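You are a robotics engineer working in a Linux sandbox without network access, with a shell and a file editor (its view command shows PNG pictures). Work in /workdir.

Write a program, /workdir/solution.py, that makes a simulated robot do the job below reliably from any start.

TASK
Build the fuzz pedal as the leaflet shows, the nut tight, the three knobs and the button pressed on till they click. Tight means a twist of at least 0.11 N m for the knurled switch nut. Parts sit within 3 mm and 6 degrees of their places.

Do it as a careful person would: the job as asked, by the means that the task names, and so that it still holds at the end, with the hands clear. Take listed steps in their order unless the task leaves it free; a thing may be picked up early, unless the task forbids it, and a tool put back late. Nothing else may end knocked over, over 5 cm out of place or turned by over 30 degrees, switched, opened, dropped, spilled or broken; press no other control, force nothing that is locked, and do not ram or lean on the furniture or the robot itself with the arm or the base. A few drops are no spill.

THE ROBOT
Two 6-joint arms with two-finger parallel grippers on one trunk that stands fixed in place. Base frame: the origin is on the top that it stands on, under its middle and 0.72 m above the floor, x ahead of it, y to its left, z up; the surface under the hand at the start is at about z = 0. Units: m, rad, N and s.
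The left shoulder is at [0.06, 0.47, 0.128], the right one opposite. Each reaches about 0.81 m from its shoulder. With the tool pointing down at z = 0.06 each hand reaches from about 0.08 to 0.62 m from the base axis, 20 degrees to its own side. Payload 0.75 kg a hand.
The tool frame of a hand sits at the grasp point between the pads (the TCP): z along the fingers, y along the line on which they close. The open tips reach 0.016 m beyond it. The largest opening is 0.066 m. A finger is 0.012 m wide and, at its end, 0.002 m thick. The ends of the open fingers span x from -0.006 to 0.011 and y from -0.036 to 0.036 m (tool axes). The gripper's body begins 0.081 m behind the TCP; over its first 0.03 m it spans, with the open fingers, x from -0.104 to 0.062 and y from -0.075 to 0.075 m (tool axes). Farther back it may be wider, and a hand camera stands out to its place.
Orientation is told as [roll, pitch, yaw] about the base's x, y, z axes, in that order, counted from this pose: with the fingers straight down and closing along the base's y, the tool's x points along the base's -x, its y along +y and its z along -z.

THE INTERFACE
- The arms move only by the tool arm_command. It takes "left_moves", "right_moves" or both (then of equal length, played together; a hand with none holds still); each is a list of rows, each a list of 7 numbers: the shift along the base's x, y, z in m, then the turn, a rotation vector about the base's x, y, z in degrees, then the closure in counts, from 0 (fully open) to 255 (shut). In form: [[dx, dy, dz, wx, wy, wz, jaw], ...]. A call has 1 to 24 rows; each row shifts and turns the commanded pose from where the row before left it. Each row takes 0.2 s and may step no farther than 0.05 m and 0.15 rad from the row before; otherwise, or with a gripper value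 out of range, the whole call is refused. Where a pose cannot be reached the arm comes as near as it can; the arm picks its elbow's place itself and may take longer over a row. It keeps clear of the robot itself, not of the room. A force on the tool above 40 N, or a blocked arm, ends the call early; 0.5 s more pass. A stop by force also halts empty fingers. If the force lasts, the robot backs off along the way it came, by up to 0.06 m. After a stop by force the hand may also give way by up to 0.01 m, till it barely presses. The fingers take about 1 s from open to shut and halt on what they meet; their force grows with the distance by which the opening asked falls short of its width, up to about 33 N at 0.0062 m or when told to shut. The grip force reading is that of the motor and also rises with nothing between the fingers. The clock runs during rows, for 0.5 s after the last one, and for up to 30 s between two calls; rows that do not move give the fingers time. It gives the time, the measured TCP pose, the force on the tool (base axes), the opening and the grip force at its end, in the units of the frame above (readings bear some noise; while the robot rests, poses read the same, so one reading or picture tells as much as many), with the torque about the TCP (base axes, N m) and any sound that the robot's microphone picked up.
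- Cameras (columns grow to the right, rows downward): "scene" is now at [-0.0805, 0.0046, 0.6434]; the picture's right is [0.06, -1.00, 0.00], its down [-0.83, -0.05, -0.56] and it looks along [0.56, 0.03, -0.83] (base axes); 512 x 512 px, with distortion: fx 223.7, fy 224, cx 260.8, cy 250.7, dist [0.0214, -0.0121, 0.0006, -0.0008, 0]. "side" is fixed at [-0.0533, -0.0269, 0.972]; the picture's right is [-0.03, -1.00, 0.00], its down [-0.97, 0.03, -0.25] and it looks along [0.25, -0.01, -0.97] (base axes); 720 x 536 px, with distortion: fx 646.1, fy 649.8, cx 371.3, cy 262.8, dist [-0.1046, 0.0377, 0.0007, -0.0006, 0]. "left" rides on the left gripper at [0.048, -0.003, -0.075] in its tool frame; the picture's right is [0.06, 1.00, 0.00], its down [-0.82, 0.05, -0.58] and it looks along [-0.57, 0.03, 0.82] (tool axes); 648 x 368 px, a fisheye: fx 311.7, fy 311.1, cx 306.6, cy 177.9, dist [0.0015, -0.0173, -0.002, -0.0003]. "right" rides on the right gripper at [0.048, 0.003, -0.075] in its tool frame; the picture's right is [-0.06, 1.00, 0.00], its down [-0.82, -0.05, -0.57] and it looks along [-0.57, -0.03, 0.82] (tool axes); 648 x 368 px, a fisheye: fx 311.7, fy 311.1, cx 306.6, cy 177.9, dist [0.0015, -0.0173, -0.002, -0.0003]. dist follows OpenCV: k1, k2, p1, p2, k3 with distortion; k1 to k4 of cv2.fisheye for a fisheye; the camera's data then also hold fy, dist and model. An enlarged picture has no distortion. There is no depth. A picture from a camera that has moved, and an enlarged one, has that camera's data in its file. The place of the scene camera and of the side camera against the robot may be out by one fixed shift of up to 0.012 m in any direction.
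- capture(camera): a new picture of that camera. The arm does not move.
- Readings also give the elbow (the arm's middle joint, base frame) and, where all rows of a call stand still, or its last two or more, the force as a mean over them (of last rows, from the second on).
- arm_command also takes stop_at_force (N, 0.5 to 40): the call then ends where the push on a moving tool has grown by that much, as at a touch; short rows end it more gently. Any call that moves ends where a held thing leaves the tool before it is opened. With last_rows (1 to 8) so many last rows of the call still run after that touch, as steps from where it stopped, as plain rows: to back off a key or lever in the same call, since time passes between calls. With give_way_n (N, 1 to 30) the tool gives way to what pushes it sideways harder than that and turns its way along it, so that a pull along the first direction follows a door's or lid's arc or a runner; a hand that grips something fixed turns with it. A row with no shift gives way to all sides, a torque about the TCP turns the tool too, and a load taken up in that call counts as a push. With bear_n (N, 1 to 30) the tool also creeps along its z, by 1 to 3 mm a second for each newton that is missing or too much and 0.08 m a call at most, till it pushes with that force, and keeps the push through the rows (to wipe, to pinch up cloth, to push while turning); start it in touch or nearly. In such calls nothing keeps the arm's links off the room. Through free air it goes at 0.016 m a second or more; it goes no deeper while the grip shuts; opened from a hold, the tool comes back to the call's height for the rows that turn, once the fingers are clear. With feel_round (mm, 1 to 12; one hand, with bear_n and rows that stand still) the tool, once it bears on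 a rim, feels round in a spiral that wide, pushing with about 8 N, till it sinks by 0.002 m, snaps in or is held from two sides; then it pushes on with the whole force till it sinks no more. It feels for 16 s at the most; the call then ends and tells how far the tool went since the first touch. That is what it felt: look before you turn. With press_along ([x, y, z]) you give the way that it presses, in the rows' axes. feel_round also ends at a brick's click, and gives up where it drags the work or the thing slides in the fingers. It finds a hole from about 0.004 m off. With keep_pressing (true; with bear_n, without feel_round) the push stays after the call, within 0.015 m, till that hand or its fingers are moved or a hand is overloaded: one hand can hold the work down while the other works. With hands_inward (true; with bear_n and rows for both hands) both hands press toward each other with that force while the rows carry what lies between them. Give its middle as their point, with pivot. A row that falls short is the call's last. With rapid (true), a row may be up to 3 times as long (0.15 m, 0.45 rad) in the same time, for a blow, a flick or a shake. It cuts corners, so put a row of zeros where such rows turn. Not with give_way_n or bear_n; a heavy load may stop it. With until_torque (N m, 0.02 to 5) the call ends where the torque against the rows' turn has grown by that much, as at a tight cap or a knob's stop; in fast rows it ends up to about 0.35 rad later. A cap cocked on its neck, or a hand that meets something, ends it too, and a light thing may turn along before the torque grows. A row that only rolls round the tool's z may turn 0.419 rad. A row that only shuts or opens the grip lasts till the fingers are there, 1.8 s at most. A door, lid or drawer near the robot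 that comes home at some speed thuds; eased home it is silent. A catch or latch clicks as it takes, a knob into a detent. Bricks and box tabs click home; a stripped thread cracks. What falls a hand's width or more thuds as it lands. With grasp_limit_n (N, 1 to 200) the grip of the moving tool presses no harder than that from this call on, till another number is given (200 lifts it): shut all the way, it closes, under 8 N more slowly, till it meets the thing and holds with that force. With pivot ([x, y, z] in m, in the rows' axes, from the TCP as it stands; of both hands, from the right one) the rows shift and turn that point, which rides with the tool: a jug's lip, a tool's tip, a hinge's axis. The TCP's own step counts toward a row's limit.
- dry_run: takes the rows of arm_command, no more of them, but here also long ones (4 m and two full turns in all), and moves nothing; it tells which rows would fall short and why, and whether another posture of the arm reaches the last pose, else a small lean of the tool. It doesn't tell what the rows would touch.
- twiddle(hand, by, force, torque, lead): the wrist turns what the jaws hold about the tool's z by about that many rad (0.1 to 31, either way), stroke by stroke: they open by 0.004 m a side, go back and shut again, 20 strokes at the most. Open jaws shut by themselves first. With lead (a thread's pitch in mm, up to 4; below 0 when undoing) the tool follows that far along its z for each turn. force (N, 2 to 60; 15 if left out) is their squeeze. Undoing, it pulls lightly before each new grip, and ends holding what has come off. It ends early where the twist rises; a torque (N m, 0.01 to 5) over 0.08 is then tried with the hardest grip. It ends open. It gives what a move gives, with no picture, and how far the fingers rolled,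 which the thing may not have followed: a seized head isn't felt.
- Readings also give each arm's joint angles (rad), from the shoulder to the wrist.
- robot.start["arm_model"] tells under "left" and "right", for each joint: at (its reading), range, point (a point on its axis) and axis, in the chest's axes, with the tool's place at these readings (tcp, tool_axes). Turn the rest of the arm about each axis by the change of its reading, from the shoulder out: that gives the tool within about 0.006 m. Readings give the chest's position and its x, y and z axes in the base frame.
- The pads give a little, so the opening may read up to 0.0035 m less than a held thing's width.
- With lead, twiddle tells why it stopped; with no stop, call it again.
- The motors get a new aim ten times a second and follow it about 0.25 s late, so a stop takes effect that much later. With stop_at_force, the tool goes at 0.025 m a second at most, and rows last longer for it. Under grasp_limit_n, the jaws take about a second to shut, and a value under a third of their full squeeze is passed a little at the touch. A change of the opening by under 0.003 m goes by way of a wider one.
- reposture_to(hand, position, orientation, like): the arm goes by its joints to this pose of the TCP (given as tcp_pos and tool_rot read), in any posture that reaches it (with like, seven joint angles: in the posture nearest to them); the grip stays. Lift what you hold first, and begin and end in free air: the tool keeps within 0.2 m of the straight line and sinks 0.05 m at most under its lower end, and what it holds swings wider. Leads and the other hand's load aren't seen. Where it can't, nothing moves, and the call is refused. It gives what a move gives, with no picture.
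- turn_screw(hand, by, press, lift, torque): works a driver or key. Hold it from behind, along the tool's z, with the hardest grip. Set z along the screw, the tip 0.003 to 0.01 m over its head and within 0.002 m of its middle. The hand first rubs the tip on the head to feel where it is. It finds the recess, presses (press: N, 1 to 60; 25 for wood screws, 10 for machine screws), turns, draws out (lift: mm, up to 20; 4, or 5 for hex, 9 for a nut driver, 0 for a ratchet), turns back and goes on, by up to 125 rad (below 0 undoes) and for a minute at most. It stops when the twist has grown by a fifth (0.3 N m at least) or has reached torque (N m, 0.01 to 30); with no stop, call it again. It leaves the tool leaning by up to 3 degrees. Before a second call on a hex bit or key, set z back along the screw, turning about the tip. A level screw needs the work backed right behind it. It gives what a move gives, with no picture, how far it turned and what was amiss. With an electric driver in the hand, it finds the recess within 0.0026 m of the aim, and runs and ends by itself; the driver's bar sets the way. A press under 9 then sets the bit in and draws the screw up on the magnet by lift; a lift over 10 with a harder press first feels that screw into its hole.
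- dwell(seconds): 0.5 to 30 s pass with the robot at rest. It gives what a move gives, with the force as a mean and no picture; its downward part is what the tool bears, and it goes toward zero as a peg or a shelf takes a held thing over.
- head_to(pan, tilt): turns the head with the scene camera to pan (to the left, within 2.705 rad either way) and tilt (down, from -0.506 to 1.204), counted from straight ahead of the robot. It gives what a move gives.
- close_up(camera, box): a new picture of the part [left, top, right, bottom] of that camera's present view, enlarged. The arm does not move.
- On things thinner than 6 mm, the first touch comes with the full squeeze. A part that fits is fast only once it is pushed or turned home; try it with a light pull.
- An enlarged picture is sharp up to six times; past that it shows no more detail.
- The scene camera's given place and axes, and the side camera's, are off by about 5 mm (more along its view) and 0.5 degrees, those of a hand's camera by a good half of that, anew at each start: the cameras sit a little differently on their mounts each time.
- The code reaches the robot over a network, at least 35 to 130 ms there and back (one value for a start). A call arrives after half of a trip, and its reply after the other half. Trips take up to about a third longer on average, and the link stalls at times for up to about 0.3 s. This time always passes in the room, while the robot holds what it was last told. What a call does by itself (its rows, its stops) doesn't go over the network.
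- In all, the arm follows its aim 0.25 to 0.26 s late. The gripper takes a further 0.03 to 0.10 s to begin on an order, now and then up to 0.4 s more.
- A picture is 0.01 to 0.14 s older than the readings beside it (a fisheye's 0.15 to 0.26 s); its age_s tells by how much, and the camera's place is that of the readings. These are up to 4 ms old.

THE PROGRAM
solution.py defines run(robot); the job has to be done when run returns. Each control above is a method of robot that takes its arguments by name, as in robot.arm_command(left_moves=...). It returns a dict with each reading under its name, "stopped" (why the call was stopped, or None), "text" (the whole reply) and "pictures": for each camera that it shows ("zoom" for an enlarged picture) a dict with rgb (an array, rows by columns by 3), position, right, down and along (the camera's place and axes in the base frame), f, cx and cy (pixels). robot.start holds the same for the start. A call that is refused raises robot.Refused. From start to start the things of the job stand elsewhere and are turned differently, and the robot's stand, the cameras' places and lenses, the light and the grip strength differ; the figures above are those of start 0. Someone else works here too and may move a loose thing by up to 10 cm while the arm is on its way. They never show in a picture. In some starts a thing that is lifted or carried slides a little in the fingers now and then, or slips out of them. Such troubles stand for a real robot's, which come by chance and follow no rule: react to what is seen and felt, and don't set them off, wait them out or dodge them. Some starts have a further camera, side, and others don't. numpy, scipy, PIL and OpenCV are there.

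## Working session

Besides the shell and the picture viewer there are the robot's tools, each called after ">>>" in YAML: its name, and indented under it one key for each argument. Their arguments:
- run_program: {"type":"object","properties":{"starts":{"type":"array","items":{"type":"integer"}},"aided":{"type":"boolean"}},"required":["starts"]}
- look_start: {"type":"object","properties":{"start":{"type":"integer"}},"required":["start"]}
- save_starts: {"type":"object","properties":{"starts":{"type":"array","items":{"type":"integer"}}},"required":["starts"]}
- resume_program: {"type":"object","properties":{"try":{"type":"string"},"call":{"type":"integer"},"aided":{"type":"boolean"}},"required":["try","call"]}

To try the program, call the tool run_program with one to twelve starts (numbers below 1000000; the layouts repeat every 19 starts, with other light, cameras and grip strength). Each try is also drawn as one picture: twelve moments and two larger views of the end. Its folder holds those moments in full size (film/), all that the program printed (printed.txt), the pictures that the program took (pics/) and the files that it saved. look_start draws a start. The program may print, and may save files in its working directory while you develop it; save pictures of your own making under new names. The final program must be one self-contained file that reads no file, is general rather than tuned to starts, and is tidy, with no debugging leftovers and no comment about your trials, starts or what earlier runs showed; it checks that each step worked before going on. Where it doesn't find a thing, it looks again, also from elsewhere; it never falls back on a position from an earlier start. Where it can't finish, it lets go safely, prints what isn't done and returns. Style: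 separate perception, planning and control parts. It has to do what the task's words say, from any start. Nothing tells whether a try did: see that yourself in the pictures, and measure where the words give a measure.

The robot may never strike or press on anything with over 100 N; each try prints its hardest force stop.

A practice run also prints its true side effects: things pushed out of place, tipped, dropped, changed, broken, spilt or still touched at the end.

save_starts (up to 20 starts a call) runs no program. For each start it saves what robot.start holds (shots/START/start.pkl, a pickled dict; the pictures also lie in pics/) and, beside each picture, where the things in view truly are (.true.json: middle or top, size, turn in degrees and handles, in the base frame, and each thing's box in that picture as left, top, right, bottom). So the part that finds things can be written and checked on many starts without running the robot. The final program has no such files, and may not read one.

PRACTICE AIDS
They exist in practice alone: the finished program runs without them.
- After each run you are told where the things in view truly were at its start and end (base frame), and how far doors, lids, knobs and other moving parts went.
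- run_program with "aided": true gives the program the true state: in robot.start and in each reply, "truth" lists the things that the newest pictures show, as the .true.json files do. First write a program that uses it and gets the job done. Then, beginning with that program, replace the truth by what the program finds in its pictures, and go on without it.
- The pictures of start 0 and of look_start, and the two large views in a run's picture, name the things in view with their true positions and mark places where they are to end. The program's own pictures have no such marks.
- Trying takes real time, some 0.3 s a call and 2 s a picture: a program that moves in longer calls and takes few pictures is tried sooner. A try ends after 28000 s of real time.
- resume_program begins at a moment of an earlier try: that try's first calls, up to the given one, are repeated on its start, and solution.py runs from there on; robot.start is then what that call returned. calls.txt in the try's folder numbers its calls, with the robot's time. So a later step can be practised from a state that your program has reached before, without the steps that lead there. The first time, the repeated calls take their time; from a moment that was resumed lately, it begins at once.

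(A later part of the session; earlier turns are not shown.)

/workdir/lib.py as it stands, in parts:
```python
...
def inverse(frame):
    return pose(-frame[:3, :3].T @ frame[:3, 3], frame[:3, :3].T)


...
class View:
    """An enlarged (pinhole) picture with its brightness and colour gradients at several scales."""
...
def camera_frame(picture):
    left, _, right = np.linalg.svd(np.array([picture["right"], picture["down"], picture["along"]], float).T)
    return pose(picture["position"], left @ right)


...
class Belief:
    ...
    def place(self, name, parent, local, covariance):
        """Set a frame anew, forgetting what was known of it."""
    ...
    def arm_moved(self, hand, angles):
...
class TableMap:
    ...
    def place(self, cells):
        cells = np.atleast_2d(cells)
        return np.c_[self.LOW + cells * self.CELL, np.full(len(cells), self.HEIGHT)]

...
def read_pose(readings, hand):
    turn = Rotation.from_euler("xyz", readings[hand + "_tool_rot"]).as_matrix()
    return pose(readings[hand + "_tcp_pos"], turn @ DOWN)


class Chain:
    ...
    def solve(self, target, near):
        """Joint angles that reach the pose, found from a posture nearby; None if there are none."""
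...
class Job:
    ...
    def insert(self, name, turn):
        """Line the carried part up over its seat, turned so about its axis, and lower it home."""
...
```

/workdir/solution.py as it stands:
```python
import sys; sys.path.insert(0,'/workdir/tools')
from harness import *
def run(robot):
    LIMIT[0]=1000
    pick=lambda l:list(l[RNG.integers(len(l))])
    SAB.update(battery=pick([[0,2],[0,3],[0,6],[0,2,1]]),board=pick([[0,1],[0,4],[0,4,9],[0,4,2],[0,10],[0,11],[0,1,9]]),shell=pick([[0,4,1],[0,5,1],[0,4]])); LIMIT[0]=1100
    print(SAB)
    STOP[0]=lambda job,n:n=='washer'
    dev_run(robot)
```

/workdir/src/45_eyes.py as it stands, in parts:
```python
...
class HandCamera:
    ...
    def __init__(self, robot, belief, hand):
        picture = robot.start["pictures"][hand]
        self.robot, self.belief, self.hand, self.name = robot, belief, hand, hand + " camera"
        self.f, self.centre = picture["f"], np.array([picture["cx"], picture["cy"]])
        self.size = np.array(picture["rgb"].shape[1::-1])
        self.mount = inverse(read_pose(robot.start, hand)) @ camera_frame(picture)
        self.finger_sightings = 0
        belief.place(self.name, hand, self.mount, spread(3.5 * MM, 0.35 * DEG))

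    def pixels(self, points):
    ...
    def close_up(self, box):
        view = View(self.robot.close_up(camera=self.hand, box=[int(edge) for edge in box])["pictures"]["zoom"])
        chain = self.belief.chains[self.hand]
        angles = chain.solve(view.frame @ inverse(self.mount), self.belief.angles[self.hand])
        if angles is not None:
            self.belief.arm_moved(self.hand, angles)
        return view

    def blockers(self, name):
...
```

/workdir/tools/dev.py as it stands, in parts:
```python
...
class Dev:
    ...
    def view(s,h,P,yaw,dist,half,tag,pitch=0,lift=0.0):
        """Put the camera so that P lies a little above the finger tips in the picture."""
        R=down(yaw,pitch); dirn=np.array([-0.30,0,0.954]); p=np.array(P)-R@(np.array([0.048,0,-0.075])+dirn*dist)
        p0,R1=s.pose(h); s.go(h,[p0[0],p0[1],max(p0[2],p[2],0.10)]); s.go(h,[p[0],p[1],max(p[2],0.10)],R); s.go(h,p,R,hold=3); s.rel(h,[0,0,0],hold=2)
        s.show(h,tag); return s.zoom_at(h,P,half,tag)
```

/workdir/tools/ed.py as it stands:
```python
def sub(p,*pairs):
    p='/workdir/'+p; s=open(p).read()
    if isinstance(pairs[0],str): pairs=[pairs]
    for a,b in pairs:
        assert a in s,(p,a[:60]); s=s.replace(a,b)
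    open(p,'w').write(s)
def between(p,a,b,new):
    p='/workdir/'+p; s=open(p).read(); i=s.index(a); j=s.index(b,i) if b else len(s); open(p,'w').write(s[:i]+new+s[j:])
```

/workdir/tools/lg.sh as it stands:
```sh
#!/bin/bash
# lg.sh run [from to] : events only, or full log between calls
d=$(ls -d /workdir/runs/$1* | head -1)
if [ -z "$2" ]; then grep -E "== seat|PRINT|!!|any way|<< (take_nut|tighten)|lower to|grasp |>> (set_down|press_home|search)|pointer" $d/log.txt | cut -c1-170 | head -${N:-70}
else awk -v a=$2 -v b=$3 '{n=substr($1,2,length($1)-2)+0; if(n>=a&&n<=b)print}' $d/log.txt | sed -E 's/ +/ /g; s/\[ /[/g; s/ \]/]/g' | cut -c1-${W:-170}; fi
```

```bash
cd /workdir; python3 - <<'E'
import sys; sys.path.insert(0,'tools')
from ed import *
sub('src/45_eyes.py',('''        view = View(self.robot.close_up(camera=self.hand, box=[int(edge) for edge in box])["pictures"]["zoom"])
        chain = self.belief.chains[self.hand]
        angles = chain.solve(view.frame @ inverse(self.mount), self.belief.angles[self.hand])
        if angles is not None:
            self.belief.arm_moved(self.hand, angles)
        return view
''','''        return View(self.robot.close_up(camera=self.hand, box=[int(edge) for edge in box])["pictures"]["zoom"])
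'''),('''        self.mount = inverse(read_pose(robot.start, hand)) @ camera_frame(picture)
        self.finger_sightings = 0
        belief.place(self.name, hand, self.mount,''','''        self.finger_sightings = 0
        mount = inverse(read_pose(robot.start, hand)) @ camera_frame(picture)
        belief.place(self.name, hand, mount,'''))
E
grep -n mount src/*.py; W=190 tools/lg.sh 050_start68 294 436 | grep -v "push\|^\[[0-9]*\] t=.* 0\.[0-9] $" | cut -c1-170 | head -90
```

```text
src/10_geometry.py:84:def sliding(amount):
src/10_geometry.py:86:    return spread(np.array([amount, amount, 0]) * MM, np.array([0, 0, amount]) * DEG)
src/45_eyes.py:14:        mount = inverse(read_pose(robot.start, hand)) @ camera_frame(picture)
src/45_eyes.py:15:        belief.place(self.name, hand, mount, spread(3.5 * MM, 0.35 * DEG))
[294] >> recognise shell
[295] fit shell 0.72 122 chi 1284 f855 innov [-0.5 0.5 0.2 1. -0.5 179.9] sd [2.4 2.7 2.3 5. 5. 5.] 0.2s
[295] fit shell 0.91 122 chi 1465 f855 innov [-0.1 0.3 29.2 -179.7 0.1 0.9] sd [2.4 2.7 2.3 5. 5. 5.] 0.2s
[295] fit shell 0.91 122 chi 1428 f855 innov [-0.1 0.3 29.2 -0.1 -179.4 -0.5] sd [2.4 2.7 2.3 5. 5. 5.] 0.3s
[295] fit shell 0.84 139 chi 0 f855 innov [-0.3 0.5 0.2 0.5 0.2 -0.1] sd [2.4 2.7 2.3 5. 5. 5.] 0.2s
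[295] << recognise True
[295] == set shell goal 90 believed 90 true 90
[295] == step shell t=454
[295] >> pick shell
[295] grasp shell None 1.0s
[295] grasp shell ('left', 'cost 19.2 open 66 z in part', array([0. , 0.84, -0.54]), 'cam side', array([-0.6, 0.6])) 0.1s
[296] >> recognise shell
[297] fit shell 0.67 119 chi 184021 f1012 innov [-0.6 0.7 0.3 -0.3 0.2 -179.9] sd [1.6 1.6 1.6 0.4 0.5 0.4] 0.2s
[297] fit shell 0.88 119 chi 241860 f1012 innov [-0.5 0.7 29.3 -179.8 -0.2 0.3] sd [1.6 1.6 1.6 0.4 0.5 0.4] 0.1s
[297] fit shell 0.88 119 chi 114544 f1012 innov [-0.5 0.7 29.3 0.2 -179.8 -0.2] sd [1.6 1.6 1.6 0.4 0.5 0.4] 0.1s
[297] fit shell 0.78 140 chi 1 f1012 innov [-0.5 0.8 0.3 0.3 0. 0.1] sd [1.6 1.6 1.6 0.4 0.5 0.4] 0.1s
[297] << recognise True
[297] grasp shell ('left', 'cost 19.1 open 66 z in part', array([0. , 0.84, -0.54]), 'cam side', array([-0.6, 0.6])) 0.1s
[298] >> recognise shell
[299] fit shell 0.72 122 chi 249454 f948 innov [0. -0.3 0.2 0.1 -0.5 -180.] sd [0.9 1.6 1.2 0.3 0.3 0.2] 0.1s
[299] fit shell 0.93 122 chi 241811 f948 innov [-0. -0.1 29.2 179.6 0. 0.1] sd [0.9 1.6 1.2 0.3 0.3 0.2] 0.1s
[299] fit shell 0.93 122 chi 176314 f948 innov [-0. -0.1 29.2 -0. 179.9 -0.6] sd [0.9 1.6 1.2 0.3 0.3 0.2] 0.1s
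[299] fit shell 0.81 133 chi 0 f948 innov [0.1 -0.2 0.2 -0. -0.2 0.] sd [0.9 1.6 1.2 0.3 0.3 0.2] 0.1s
[299] << recognise True
[299] !! trouble Trouble('the shell does not lie as it seemed to')
[299] PRINT the shell does not lie as it seemed to
[299] >> recover
[310] survey base [-1 1 0] battery [-1 2 -2] board [0 1 -1] shell [41 -9 -42] washer [1 -2 0] nut [0 -7 0] red [5 -7 0] cream [4 -5 0] blue [-1 0 0] button [1 -7 -5] 3.5s
[310] == step shell t=468
[310] >> pick shell
[310] grasp shell ('right', 'cost 3.4 open 66 z in part', array([0. , 0.34, -0.94]), 'cam side', array([1. , -0.1])) 0.2s
[313] >> recognise shell
[314] fit shell 0.01 1 chi 1887 f830 innov [-0.1 -0.8 -0.1 0.8 -0.5 -179.2] sd [4.5 6.4 3.9 8. 8. 4.] 0.3s
[314] fit shell 0.12 16 chi 525 f830 innov [-7.5 9.4 29.7 168. -28.2 16.7] sd [4.5 6.4 3.9 8. 8. 4.] 0.2s
[314] fit shell 0.12 16 chi 476 f830 innov [-7.5 9.4 29.7 27.9 166. -13.] sd [4.5 6.4 3.9 8. 8. 4.] 0.4s
[314] fit shell 0.01 1 chi 0 f830 innov [0.5 -1.4 0.3 -0.8 0.8 -0.1] sd [4.5 6.4 3.9 8. 8. 4.] 0.3s
[315] any way shell 0.35 tilt 81 4.7s
[315] << recognise False
[315] !! trouble Trouble('the shell is not where it was seen')
[315] PRINT the shell is not where it was seen
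[315] >> recover
[328] survey base [-1 1 0] battery [-1 2 -2] board [0 1 -1] shell [41 -3 -42] washer [1 -2 0] nut [0 -7 0] red [5 -7 0] cream [4 -5 0] blue [-1 0 0] button [1 -7 -5] 3.6s
[328] == step shell t=500
[328] >> pick shell
[328] grasp shell ('left', 'cost 5.1 open 66 z in part', array([0. , 0.17, -0.98]), 'cam side', array([1., 0.])) 0.2s
[331] >> recognise shell
[332] fit shell 0.07 17 chi 1610 f834 innov [10.7 -18.4 7.8 -29. 14.6 -162.5] sd [4.4 6.4 3.9 8. 8. 4.] 0.7s
[332] fit shell 0.08 14 chi 578 f834 innov [25.9 -18.7 37. -165.7 -15.5 39.6] sd [4.4 6.4 3.9 8. 8. 4.] 0.3s
[332] fit shell 0.08 14 chi 472 f834 innov [25.9 -18.7 37. 14.2 -152.2 -12.2] sd [4.4 6.4 3.9 8. 8. 4.] 0.2s
[332] fit shell 0.01 1 chi 0 f834 innov [-1.5 0. -0.7 -0.2 2.7 0.3] sd [4.4 6.4 3.9 8. 8. 4.] 0.2s
[333] any way shell 0.18 tilt 86 4.3s
[333] << recognise False
[333] !! trouble Trouble('the shell is not where it was seen')
[333] PRINT the shell is not where it was seen
[333] >> recover
[338] >> take_stock
[349] mic 0.32 median 0.12 [440. -172.] true [0.43, -0.17, 0.287] 1.8s
[349] survey base [6 8 0] battery [5 9 -2] board [6 9 -1] shell [7 8 0] washer [5 4 0] nut [5 -2 0] red [12 0 0] cream [11 3 0] blue [0 8 0] button [6 -1 -5] 15.4s
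[349] == step shell t=531
[349] >> get_bearings
[350] >> recognise base
[351] fit base 0.48 72 chi 1492 f349 innov [12. -5.4 -24. 6.3 3.5 -176.3] sd [18.6 16.9 14.1 2.5 3. 4.7] 0.3s
[351] fit base 0.43 89 chi 7 f349 innov [7.8 -15.5 -6.4 -4.3 1.9 -4.2] sd [18.6 16.9 14.1 2.5 3. 4.7] 0.5s
[352] any way base 0.56 tilt 3 6.8s
[352] << recognise False
[352] !! trouble Trouble('the base is not where it was seen')
[352] PRINT the base is not where it was seen
[352] >> recover
[356] >> take_stock
[367] mic 0.32 median 0.12 [440. -172.] true [0.43, -0.17, 0.287] 1.6s
[367] survey base [-331 453 0] battery [-332 460 -2] board [-326 438 -1] shell [7 8 0] washer [5 4 0] nut [5 -2 0] red [12 0 0] cream [11 3 0] blue [0 8 0] button [6 -1 -
[367] == step base t=569
[367] >> get_bearings
[369] >> recognise base
[370] fit base 0.42 27 chi 1372 f397 innov [-7.4 25. -40.4 2. -11.2 178.7] sd [19. 18.5 7.6 2.9 2.6 4.7] 0.3s
[370] fit base 0.19 37 chi 26 f397 innov [-6.2 -88.1 8.3 -9.6 3. 0.] sd [19. 18.5 7.6 2.9 2.6 4.7] 0.2s
[371] any way base 0.71 tilt 162 5.0s
[371] << recognise True
[374] >> recognise shell
[375] fit shell 0.97 117 chi 1791 f520 innov [1.3 -4.9 -10.1 -3.1 -3.4 -177.7] sd [16.9 14.9 17. 8.4 8.4 4.9] 0.5s
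[375] fit shell 0.97 117 chi 459 f520 innov [2.3 -3.8 18.9 177.7 3.5 -3.1] sd [16.9 14.9 17. 8.4 8.4 4.9] 0.4s
[375] fit shell 0.97 117 chi 458 f520 innov [2.3 -3.8 18.9 3.5 -177.9 3.4] sd [16.9 14.9 17. 8.4 8.4 4.9] 0.4s
[375] fit shell 0.97 117 chi 1 f520 innov [1.3 -4.9 -10.1 -2.2 2. 2.3] sd [16.9 14.9 17. 8.4 8.4 4.9] 0.5s
[375] << recognise True
[384] survey base [-331 422 -14] battery [-322 434 21] board [-355 379 -20] shell [71 -21 -42] washer [0 0 0] nut [1 -6 0] red [7 -4 0] cream [5 -2 0] blue [-4 2 0] butto
[384] >> take_stock
[395] mic 0.32 median 0.12 [440. -172.] true [0.43, -0.17, 0.287] 2.0s
[395] survey base [-333 453 0] battery [-335 459 -2] board [-328 439 -1] shell [7 8 0] washer [5 4 0] nut [5 -2 0] red [12 0 0] cream [11 3 0] blue [0 8 0] button [6 -1 -
[395] == step base t=638
[395] >> get_bearings
```

```bash
cd /workdir && ls && ls keep src tools && cp keep/solution_048.py solution.py && wc -l src/* && cat build.sh && cat tools/sol.sh
```

```text
__pycache__
build.sh
keep
lib.py
pics
runs
shots
solution.py
src
start0
tools
v
keep:
solution_048.py
src_048

src:
00_head.py
10_geometry.py
20_shape.py
25_parts.py
30_fit.py
35_belief.py
40_survey.py
45_eyes.py
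50_kinematics.py
55_room.py
60_grasps.py
70_arm.py
80_steps.py

tools:
__pycache__
allset.py
alltest.py
an1.py
an2.py
an3.py
an4.py
calib0.py
calib1.py
dev.py
drop.sh
ed.py
fing.py
harness.py
knobset.py
lg.sh
mont.py
mv.py
nut.py
off.py
pshapes.py
sab.sh
sdata.py
shellset.py
shelltest.py
shellview.py
sol.sh
sum.sh
t_col.py
t_col2.py
t_dbg.py
t_delta.py
t_fing.py
t_first.py
t_k.py
t_map.py
t_mic.py
t_mount.py
t_plan.py
t_push.py
t_replay.py
t_route.py
t_sag.py
t_stiff.py
t_survey.py
t_tumble.py
tz.py
tz2.py
viz.py
    25 src/00_head.py
    94 src/10_geometry.py
   144 src/20_shape.py
   254 src/25_parts.py
   246 src/30_fit.py
   121 src/35_belief.py
   278 src/40_survey.py
   215 src/45_eyes.py
    91 src/50_kinematics.py
   150 src/55_room.py
   161 src/60_grasps.py
   270 src/70_arm.py
   672 src/80_steps.py
  2721 total
#!/bin/bash
cd /workdir; cat src/*.py > lib.py; python3 -c "import lib" && if [ "$1" = s ]; then cp lib.py solution.py; fi
#!/bin/bash
# sol.sh [run call]
cd /workdir; ./build.sh || exit 1
r=""; [ -n "$1" ] && r=", resume=('$(basename $(ls -d runs/$1* | head -1))', $2)"
printf "import sys; sys.path.insert(0,'/workdir/tools')\nfrom harness import *\ndef run(robot): dev_run(robot$r)\n" > solution.py
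```

```bash
cd /workdir && diff -r keep/src_048 src
```

```text
diff -r keep/src_048/25_parts.py src/25_parts.py
168c168,169
<     "base": Part("base", base_shape(), [Grip((*SWITCH, 21), 17.6, (0, 180)), Grip((*SWITCH, 21), 17.6, (90, 270), 4)]),
---
>     "base": Part("base", base_shape(), [Grip((*SWITCH, 21), 17.6, (0, 180)), Grip((*SWITCH, 21), 17.6, (90, 270), 4),
>                                         Grip((0, -15, 2), 57.2, (90, 270), 8)]),
171c172,173
<     "board": Part("circuit board", board_shape(), [Grip((0, 10, 13), 47.6, (90, 270)), Grip((0, -15, 15), 16, (90, 270), 3)],
---
>     "board": Part("circuit board", board_shape(), [Grip((0, 10, 13), 47.6, (90, 270)), Grip((0, -15, 15), 16, (90, 270), 3),
>                                                    *(Grip((x, 10, 14), 16, (0, 180), 8) for x in (-16, 16))],
184a187,188
> LARGE = ("shell", "base", "board", "battery")
> SMALL = ("button", "red", "blue", "washer", "cream", "nut")
199a204,214
> def about_middle(name, turn):
>     middle = plain_shape(name).middle()
>     return pose(middle - turn @ middle, turn)
> 
> 
> def look_alikes(name):
>     """The half turns after which a large part has much the same outline."""
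>     axes = (EZ, EX, EY) if name in ("battery", "shell") else (EZ,) if name in LARGE else ()
>     return [about_middle(name, rot(np.pi * axis)) for axis in axes]
> 
> 
219,223c234,252
< def resting(name, roll):
<     """A part's pose on a level floor, with its middle over the origin, rolled over by so many degrees."""
<     shape = PARTS[name].shape
<     frame = pose(rotation=rot(roll * DEG * (EY if name == "shell" else EX)))
<     return shifted(frame, -np.r_[apply(frame, shape.middle())[:2], apply(frame, shape.corners())[:, 2].min()])
---
> def laid(name, up):
>     """A part's pose on a level floor with this direction of it upward, its middle over the origin and its top toward x."""
>     shape, ahead = PARTS[name].shape, EZ if abs(up[2]) < 0.99 else EY
>     left = unit(np.cross(up, ahead))
>     frame = pose(rotation=np.array([np.cross(left, up), left, up]))
>     return shifted(frame, -np.r_[apply(frame, shape.middle())[:2], apply(frame, np.vstack(shape.pieces))[:, 2].min()])
> 
> 
> @functools.lru_cache
> def resting_poses(name):
>     """The poses in which a part can lie on a level floor; the upright one comes first."""
>     shape, ups = PARTS[name].shape, [EZ, EY, -EZ] if name in SMALL else [EZ]
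>     faces = ConvexHull(np.vstack(shape.pieces)).equations
>     weight = np.r_[shape.middle() * (1, 1, 0.6), 1]       # roughly where its weight sits
>     for face in faces[np.argsort(-faces @ weight)] if name in LARGE else ():
>         overhang = (faces @ (weight - face @ weight * np.r_[face[:3], 0])).max()
>         if overhang < 0.1 * MM and (np.array(ups) @ -face[:3]).max() < np.cos(22 * DEG):
>             ups.append(-face[:3])
>     return [laid(name, up) for up in ups]
diff -r keep/src_048/30_fit.py src/30_fit.py
218a219,228
> def best_resting(view, name, floor, reach, blockers=()):
>     """The best fit of a part near the origin of a floor (a pose in the camera frame), on any side and at any turn."""
>     fits = []
>     for lying in resting_poses(name):
>         turns = (0,) if name in SMALL and abs(lying[2, 2]) > 0.9 else range(0, 360, 12)
>         candidates = [turned @ lying for turned in spun(floor, turns)]
>         fits.append(best_of(view, plain_shape(name), candidates, reach, spread(4 * MM, 7 * DEG), blockers, 2 if fits else 5))
>     return max(fits, key=lambda fit: fit.merit)
> 
> 
diff -r keep/src_048/40_survey.py src/40_survey.py
20,21d19
< LARGE = ("shell", "base", "board", "battery")
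< SMALL = ("button", "red", "blue", "washer", "cream", "nut")
230a229,238
>     def fit_fallen(self, table, name, point):
>         """The best fit of a part's edges at a spot of the map, whichever side it lies on there."""
>         floor = self.floor_under(table, point, name)
>         under = pose(table.raised(point, floor + 0.018) * (1, 1, 0) + floor * EZ)
>         reach = 0.4 * np.ptp(PARTS[name].shape.corners(), axis=0).max()
>         fit = best_resting(table.view_of(point), name, inverse(table.camera) @ under, reach)
>         found = table.camera @ fit.seen
>         lowest = min(apply(found, np.vstack(PARTS[name].shape.pieces)), key=lambda corner: corner[2])
>         return fit.score, shifted(found, table.raised(lowest, floor) - lowest)
> 
232c240,241
<         """The pose at which the map shows a part, or None."""
---
>         """The pose at which the map shows a part, or None; with more leeway, it may be off its colour or on its side."""
>         fit_at = self.fit_fallen if name in LARGE and leeway > 1 else self.fit_at
238c247
<                 score, frame = self.fit_at(table, name, point)
---
>                 score, frame = fit_at(table, name, point)
diff -r keep/src_048/45_eyes.py src/45_eyes.py
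13d12
<         self.mount = inverse(read_pose(robot.start, hand)) @ camera_frame(picture)
15c14,15
<         belief.place(self.name, hand, self.mount, spread(3.5 * MM, 0.35 * DEG))
---
>         mount = inverse(read_pose(robot.start, hand)) @ camera_frame(picture)
>         belief.place(self.name, hand, mount, spread(3.5 * MM, 0.35 * DEG))
43,48c43
<         view = View(self.robot.close_up(camera=self.hand, box=[int(edge) for edge in box])["pictures"]["zoom"])
<         chain = self.belief.chains[self.hand]
<         angles = chain.solve(view.frame @ inverse(self.mount), self.belief.angles[self.hand])
<         if angles is not None:
<             self.belief.arm_moved(self.hand, angles)
<         return view
---
>         return View(self.robot.close_up(camera=self.hand, box=[int(edge) for edge in box])["pictures"]["zoom"])
149d143
<         back, covariance, fits = inverse(self.belief.pose(self.name)), spread(4 * MM, 7 * DEG), []
151,155c145
<         for roll in (0,) if name == "base" else (0, 90, 180, -90):
<             turns = (0,) if name in SMALL and roll % 180 == 0 else range(0, 360, 12)
<             candidates = [back @ turned @ resting(name, roll) for turned in spun(under, turns)]
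<             fits.append(best_of(view, shape, candidates, reach, covariance, self.blockers(name), 2 if roll else 5))
<         return max(fits, key=lambda fit: fit.merit)
---
>         return best_resting(view, name, inverse(self.belief.pose(self.name)) @ under, reach, self.blockers(name))
172,173c162,165
<         other = self.fit(view, name, spun(pose(), [180])[0]) if name in LARGE else self.fit_level(view, name)
<         fit = max(self.fit(view, name), other, key=lambda fit: fit.merit)
---
>         others = [self.fit(view, name, change) for change in look_alikes(name)] or [self.fit_level(view, name)]
>         fit, other = self.fit(view, name), max(others, key=lambda fit: fit.merit)
>         if other.merit > fit.merit + 4 * (name in LARGE):
>             fit = other
201,202c193
<         middle = self.belief.shapes[name].middle()
<         self.belief.restate(name, pose(middle - turn @ middle, turn))
---
>         self.belief.restate(name, about_middle(name, turn))
diff -r keep/src_048/60_grasps.py src/60_grasps.py
5c5,6
< LEANS = (0, 10, -10, 20, -20, 30, -30, 45, -45, 135, -135)
---
> LEANS = (0, *(side * lean for lean in (10, 20, 30, 45, 57, 66, 75, 90, 105, 120, 135, 150) for side in (1, -1)), 180)
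> TUMBLED = 60 * DEG      # a part that is tilted by more lies on its side or its head
31a33,38
> def fits_round(name, in_part, opening):
>     """Whether the open hand, at this pose in a part's frame, is clear of the part."""
>     balls = hand_balls(opening)
>     return np.all(PARTS[name].shape.distance(apply(in_part, balls[:, :3])) > balls[:, 3])
> 
> 
83c90
<     best = Grasp(None, None, 0, 0, 50)
---
>     best = Grasp(None, None, 0, 0, 50 if tilt_of(lying) < TUMBLED else 80)
87a95,96
>             if lean_cost(tool) > 8:
>                 continue
92,93c101,102
<                 if cost + lean_cost(tool) + least < best.cost and lean_cost(tool) < 8:
<                     opening = min(grip.width + spare, FULL_OPENING)
---
>                 opening = min(grip.width + spare, FULL_OPENING)
>                 if cost + lean_cost(tool) + least < best.cost and fits_round(name, in_part, opening):
125a135,159
> 
> 
> def regrip_goals(belief, name):
>     """Poses on the mat in which to set a part down for a new grip: upright or, if it has tumbled, on the way there.
> 
>     A part on its head is first laid on its side. One on its side is righted most easily by an arm that its top points to.
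>     """
>     lying, places = belief.pose(name), free_places(belief, name, 2)
>     if tilt_of(lying) < TUMBLED:
>         turns = range(0, 360, 180 if name in LARGE else 45)
>         return [Goal(frame, 7 + place.cost) for place in places for frame in spun(place.frame, turns)]
>     stages = [(pose(), range(0, 360, 45), 7), (laid(name, lying[2, :3]), (0,), 50)]
>     if name in LARGE:       # let go with one edge on the mat, it settles flat
>         stages += [(laid(name, unit(0.36 * unit(lying[2, :3] * (1, 1, 0)) + EZ)), range(0, 360, 45), 9)]
>     if tilt_of(lying) > 118 * DEG:
>         sides = [side for side in resting_poses(name)[1:] if tilt_of(side) < 105 * DEG]
>         stages += [(side, (0, 40, -40), 12) for side in (sides if name in LARGE else spun(sides[0], range(0, 360, 45)))]
>     room, balls, goals = Room(belief, [name]), load_balls(PARTS[name].shape, pose()), []
>     for place, chain, (stage, turns, cost) in itertools.product(places, belief.chains.values(), stages):
>         x, y, _ = chain.points[0] - place.frame[:3, 3]
>         for turned in spun(pose(place.frame[:3, 3], rot(np.arctan2(y, x) * EZ)), turns):
>             frame = turned @ stage
>             if np.linalg.norm(offset(lying, frame)[3:]) > 25 * DEG:
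>                 goals.append(Goal(frame, cost + place.cost + 100 * (room.gap(frame, balls) < 4 * MM)))
>     return goals
diff -r keep/src_048/80_steps.py src/80_steps.py
38c38
<         while self.remaining() and steps < 16:
---
>         while self.remaining() and steps < 20:
217c217,218
<         if name in self.survey.rough or not camera.look(name):
---
>         unsure = name in self.survey.rough or (name in LARGE and tilt_of(self.belief.pose(name)) > TUMBLED)
>         if unsure or not camera.look(name):
291,292d291
<         if name == "base":
<             return free_places(self.belief, name, 12)
293a293,294
>         if name == "base" and tilt < TUMBLED:
>             return free_places(self.belief, name, 12)
298,306c299,300
<             goals += [Goal(frame, 0, True) for frame in spun(seat, range(0, 360, 15) if any_turn else (0,))]
<         for place in free_places(self.belief, name, 2):
<             turned = spun(place.frame, range(0, 360, 180 if name in LARGE else 45))
<             goals += [Goal(frame, 7 + place.cost) for frame in turned]
<             if tilt > 110 * DEG:        # it is turned back in two goes, by way of its side
<                 on_side = resting(name, 90)
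<                 sides = [on_side, resting(name, -90)] if name in LARGE else spun(on_side, range(0, 360, 45))
<                 goals += [Goal(frame @ side, 12 + place.cost) for frame in turned for side in sides]
<         return goals
---
>             goals = [Goal(frame, 0, True) for frame in spun(seat, range(0, 360, 15) if any_turn else (0,))]
>         return goals + regrip_goals(self.belief, name)
```

```bash
cd /workdir && sed -n 1,340p src/80_steps.py
```

```text
# ======================================================================================
# Control: the job
# ======================================================================================

class Job:
    """Builds the pedal one small step at a time, each chosen from what is now believed."""

    PITCH = 1.0 * MM        # of the switch's thread
    ROUND_NUT = 34          # mm, the opening with which the fingers come down round the nut

    def __init__(self, robot):
        self.robot, self.belief = robot, Belief()
        self.arms = {hand: Arm(robot, self.belief, hand) for hand in HANDS}
        self.arm = self.arms["left"]        # the arm at work; the other one is parked
        self.survey = None
        self.done, self.failed_grasps = set(), {name: [] for name in PARTS}
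        self.flaws = []                     # what is amiss and cannot be undone
        self.survey_due = False             # whether the table is not as it was last seen
        self.has_bearings = False           # whether it is known how the arms truly stand
        self.nut_ways = []                  # the last estimates of how far the nut has still to go down
        self.short_strokes = 0              # how many strokes running have found the nut fast
        self.bearing = 16                   # N, with which the pedal is held down while the nut is tightened
        fixtures = {"post": (pillar((40, 30, 700)), (0, 0, 0)), "post's foot": (pillar((48, 0, 30)), (0, 0, 0))}
        for hand, arm in self.arms.items():
            shoulder = arm.chain.points[0] * (1, 1, 0)
            fixtures[hand + " foot"] = pillar((115, 0, 20), (80, 20, 190)), shoulder
            fixtures[hand + " guard"] = pillar((135, 0, 20), (93, 20, 190)), shoulder     # the robot keeps out of this
        for name, (shape, place) in fixtures.items():
            self.belief.shapes[name] = shape
            self.belief.place(name, None, pose(place), spread(0.1 * MM, 0.01 * DEG))

    def remaining(self):
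        return [name for name in PARTS if name not in self.done]

    def build(self):
        """Go on till the pedal is built or one part has taken too many steps."""
        troubles, steps, troubled = 0, 0, False
        while self.remaining() and steps < 20:
            name = self.remaining()[0]
            try:
                if troubled:
                    self.recover(troubles)
                troubled = False
                self.advance(name)
            except (Trouble, self.robot.Refused) as trouble:
                print(f"{trouble}; trying again")
                troubles, troubled = troubles + 1, True
            troubles, steps = (0, 0) if name in self.done else (troubles, steps + 1)

    def let_go(self):
        """Set down whatever is still held, and take the hand away."""
        arm = self.arm
        for _ in range(3):
            try:
                self.get_clear()
                if arm.load:
                    self.set_down(arm.load, self.as_it_hangs(arm.load), anyhow=True)
                self.park(arm)
                return
            except (Trouble, self.robot.Refused) as trouble:
                print(trouble)

    def advance(self, name):
        """Do whatever the next part now needs."""
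        knocks = sum(arm.knocks for arm in self.arms.values())
        self.belief.berth = (25 * (not self.has_bearings) + 10 * min(knocks, 2)) * MM
        if self.survey is None:
            self.clear_view()
            self.take_stock()
        elif self.arm.load:
            self.deliver(self.arm.load)
        elif not self.has_bearings:
            self.get_bearings()
        elif name not in self.belief.shapes or "base" not in self.belief.shapes:
            self.search(name if "base" in self.belief.shapes else "base")
        elif name == "base":
            self.prepare_base()
        elif self.belief.parent[name] != "base":
            self.pick(name)
        elif name == "nut":
            self.screw_nut()
        elif name in CLICKING:
            self.press_home(name)

    # ---- keeping track of things

    def park(self, arm):
        arm.travel(pose((0.27, (1 if arm.hand == "left" else -1) * 0.44, 0.2), DOWN))

    def clear_view(self):
        """From the start: draw each hand back, away from what hangs over the table, and park it."""
        Survey(self.robot, self.belief).find_microphone(np.arange(0.36, 0.53, 0.04), 25, least=0.21)
        for hand, arm in self.arms.items():
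            side = 1 if hand == "left" else -1
            arm.edge_away()
            _, y, z = arm.tool[:3, 3]
            if side * y < 0.33:
                arm.travel(pose((0.2, side * min(side * y, 0.3), z), DOWN))
                arm.travel(pose((0.2, side * 0.3, 0.2), DOWN))
            self.park(arm)

    def take_stock(self):
        """Find the whole table anew, forgetting what was learnt of how the arms stand."""
        belief, mistaken = self.belief, self.survey.mistaken if self.survey else []
        for hand, arm in self.arms.items():
            belief.add_arm(hand, arm.chain, arm.angles)
        for name in PARTS:
            if belief.parent.get(name) is None:
                belief.shapes.pop(name, None)
        self.survey, self.has_bearings, self.survey_due = Survey(self.robot, belief, mistaken), False, False
        table = self.survey.table_map()
        self.survey.furnish(table)
        self.survey.update(table)

    def get_bearings(self):
        """Each hand looks at a large thing, which shows how the arm truly stands, provided that the thing lay still."""
        belief, seen = self.belief, set()
        marks = [name for name in ("base", "board", "battery", "shell")
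                 if name in belief.shapes and belief.parent[name] is None]
        for hand in HANDS if marks else ():
            stances = [(*self.lookout(name, {hand: 2 * marks.index(name)}), name) for name in marks]
            cost, _, tool, name = min(stances, key=lambda entry: entry[0])
            if cost < 50:
                self.use(hand).travel(tool)
                self.look_over(name)
                seen.add(name)
        self.park(self.arm)
        self.survey.update(self.survey.table_map())
        self.has_bearings = True
        if seen & self.survey.rough:
            self.take_stock()

    def lookout(self, name, handicaps):
        """The cost, hand and tool pose of the handiest stance for a look at a part."""
        middle = apply(self.belief.pose(name), self.belief.shapes[name].middle()) + 0.012 * EZ
        return choose_stance(self.belief, lookouts(middle), FULL_OPENING, handicaps)

    def look_over(self, name):
        """Look at a large part that lies on the table, or at the pedal."""
        if name == "base" and "shell" in self.belief.riders("base"):
            self.find_pedal("button")
            self.survey.rough.discard("base")
        else:
            self.inspect(name)
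        if name == "base" and tilt_of(self.belief.pose("base")) < 7 * DEG:
            self.lies_flat("base")

    def use(self, hand):
        if self.arm.hand != hand:
            self.park(self.arm)
        self.arm = self.arms[hand]
        return self.arm

    def forget(self, name, why):
        """Give up the believed place of a part; returns the trouble to raise."""
        self.belief.attach(name, None)
        self.belief.shapes.pop(name, None)
        self.done.discard(name)
        return Trouble(f"the {PARTS[name].label} {why}")

    def get_clear(self):
        """Lift the hand off the work, with the part if it still holds one."""
        arm = self.arm
        arm.ease()
        if arm.load in CLICKING and arm.has_clicked:
            self.done.add(arm.load)
            self.release(arm.load, "base")
        elif arm.has_lost_hold():
            print(self.forget(arm.load, "has left the fingers"))
        if not arm.load:
            arm.set_jaws(min(max(arm.opening, arm.width + 8), FULL_OPENING))
        if arm.tool[2, 3] < 0.12:
            arm.withdraw(0.05 * EZ)

    def recover(self, troubles):
        """After any trouble: get the hand clear and survey the table again; after several, doubt everything."""
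        if self.survey is None:
            return
        self.get_clear()
        if (troubles % 3 == 0 or not self.has_bearings) and not self.arm.load:
            self.park(self.arm)
            self.take_stock()
        elif self.survey_due or not self.arm.load:
            self.park(self.arm)
            self.survey.update(self.survey.table_map())
            self.survey_due = False
        if "base" in self.belief.shapes and "shell" not in self.done and self.base_lies_badly():
            self.done.discard("base")

    def search(self, name):
        """Look for a part with each hand's camera in turn and, last of all, where it belongs on the pedal."""
        may_be_on = name in SMALL and not self.survey.mistakes_at(name, self.seat(name)[:3, 3])
        self.survey.mistaken.clear()
        stations = (0.25, 0.45, 30), (0.3, 0.25, 45), (0.2, 0.08, 45), (0.2, 0.15, 135), (0.22, 0.25, 170)
        for hand, (x, y, turn) in itertools.product(sorted(HANDS, key=self.handicaps(1).get), stations):
            arm = self.use(hand)
            postures = arm.way_to(ready_pose(hand, x, y, 0.17, turn))
            if postures is not None:
                arm.follow(postures)
                u, v = arm.camera.centre
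                view = arm.camera.close_up([u - 200, 0, u + 200, v + 25])       # the part that the fingers leave free
                self.survey.update(TableMap([view], self.belief.pose(arm.camera.name)), arm.camera.name)
            if name in self.belief.shapes:
                return
        if not may_be_on:
            raise Trouble(f"the {PARTS[name].label} is nowhere to be seen")
        self.belief.shapes[name] = plain_shape(name)
        self.belief.place(name, "base", shifted(seat_of(name), 4 * MM * EZ), spread(3 * MM, 8 * DEG))
        self.belief.attach(name, None)
        self.survey.rough.add(name)

    def inspect(self, name):
        """Look at a loose part from close by."""
        camera = self.arm.camera
        if camera.finger_sightings < 2:
            camera.find_fingers()
        unsure = name in self.survey.rough or (name in LARGE and tilt_of(self.belief.pose(name)) > TUMBLED)
        if unsure or not camera.look(name):
            if not camera.recognise(name):
                self.survey.mistaken.append((name, self.belief.pose(name)[:3, 3] * (1, 1, 0)))
                raise self.forget(name, "is not where it was seen")
            self.survey.rough.discard(name)
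        frame = self.belief.pose(name)
        sunk = -apply(frame, np.vstack(self.belief.shapes[name].pieces))[:, 2].min()
        if sunk > 3 * MM:       # nothing lies under the mat, so the hand is higher than it is thought to be
            self.belief.observe_height(name, shifted(frame, sunk * EZ), 1 * MM)

    def watch(self, name):
        """Look at a part at the hand, which may have shifted; returns whether it was seen."""
        arm = self.arm
        if arm.camera.look(name, (spread(0.5 * MM, 1.5 * DEG), spread(3 * MM, 8 * DEG))):
            return True
        return name == arm.load and arm.camera.find_among(name, swung(arm.tool, self.belief.pose(name)))

    def watch_pedal(self, name):
        """Look at what shows where a part belongs on the pedal, which may have been pushed."""
        belief, camera = self.belief, self.arm.camera
        covered = belief.parent.get("shell") == "base"
        for loose in ("shell", "board") if covered else ():
            belief.loosen(loose, sliding(0.2))
        outside = "shell" if covered else "board" if name == "shell" else "base"
        seen = camera.look(outside, (sliding(1), sliding(6), spread(4 * MM, 4 * DEG)), "base")
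        if covered and not seen:
            seen = camera.find_among("shell", turned_about_switch(belief.pose("shell")), "base")
        if outside != "base":
            inside = camera.look("board" if name in SHAFTS else "switch", [sliding(0.2 if seen else 2)], "base")
            seen = seen or (inside and not covered)
        return seen

    def find_pedal(self, name):
        if not self.watch_pedal(name):
            self.belief.shapes.pop("base")
            self.survey_due = True
            raise Trouble("the pedal is not where it was seen")

    def lies_flat(self, name, under=None, height=0.0):
        information = np.diag(np.array([0, 0, 1 / (0.4 * MM), 1 / (0.2 * DEG), 1 / (0.2 * DEG), 0]) ** 2)
        self.belief.observe(name, under, shifted(levelled(self.belief.pose(name, under)), height * EZ), information)

    # ---- taking and setting down

    def base_lies_badly(self):
        belief = self.belief
        cost = place_cost(belief, Room(belief, ["base", *belief.riders("base")]), "base", belief.pose("base"))[0]
        return tilt_of(belief.pose("base")) > 7 * DEG or (cost > 2 and cost > free_places(belief, "base", 1)[0].cost + 2.5)

    def prepare_base(self):
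        """Leave the base where it is if both hands can work on it there, else take it up."""
        belief = self.belief
        if self.base_lies_badly():
            self.pick("base")
            return
        for hand in sorted(HANDS, key=self.handicaps(1).get):
            cost, _, tool = self.lookout("base", {hand: 0})
            if cost < 10:
                self.use(hand).travel(tool)
                self.look_over("base")
                if self.base_lies_badly():
                    return
        belief.shapes["switch"] = switch_shape(Shape(0.8))
        belief.place("switch", "base", pose(), spread(0.05 * MM, 0.05 * DEG))
        self.done.add("base")

    def seat(self, name):
        """Where a part belongs."""
        if name in SHAFTS:
            return self.belief.pose("board") @ inverse(seat_of("board")) @ seat_of(name)
        return self.belief.pose("base") @ seat_of(name)

    def goals(self, name):
        """Where a part may be set down: its seat if its turn has come, or else a place on the mat for a new grip."""
        part, tilt = PARTS[name], tilt_of(self.belief.pose(name))
        if name == "base" and tilt < TUMBLED:
            return free_places(self.belief, name, 12)
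        goals = []
        if name == self.remaining()[0] and "base" in self.belief.shapes and tilt < 40 * DEG:
            any_turn = part.round or (name in SHAFTS and name in self.survey.rough)
            seat = shifted(self.seat(name), (name in RINGS) * part.stops[-1][0] * MM * EZ)
            goals = [Goal(frame, 0, True) for frame in spun(seat, range(0, 360, 15) if any_turn else (0,))]
        return goals + regrip_goals(self.belief, name)

    def handicaps(self, other_hand_cost):
        return {hand: other_hand_cost * (hand != self.arm.hand) for hand in HANDS}

    def plan_grasp(self, name, other_hand_cost):
        return choose_grasp(self.belief, name, self.goals(name), self.handicaps(other_hand_cost), self.failed_grasps[name])

    def pick(self, name):
        belief = self.belief
        grasp = self.plan_grasp(name, 0.2)
        for _ in range(2):
            if grasp is None:
                _, hand, *tools = self.lookout(name, self.handicaps(0.2))
            else:
                hand, tools = grasp.hand, [backed(belief.pose(name) @ grasp.tool, back) for back in (0.075, 0.06, 0.045)]
            self.use(hand).opening = FULL_OPENING if grasp is None else grasp.opening
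            with self.trying(name, grasp):
                self.arm.travel(*tools)
                self.inspect(name)
                if name not in ("base", *CLICKING) and name == self.remaining()[0] and self.take_as_placed(name):
                    return
                grasp = self.plan_grasp(name, 2.0)
                if grasp is None:
                    raise self.forget(name, "cannot be taken as it seems to lie")
            if grasp.hand == hand:
                break
        with self.trying(name, grasp):
            self.take(name, grasp)

    @contextlib.contextmanager
    def trying(self, name, grasp):
        """Remember a grasp as one to avoid if trouble comes of it."""
        try:
            yield
        except Trouble:
            self.failed_grasps[name] += [grasp] if grasp else []
            raise

    def take(self, name, grasp):
        arm, belief = self.use(grasp.hand), self.belief
```

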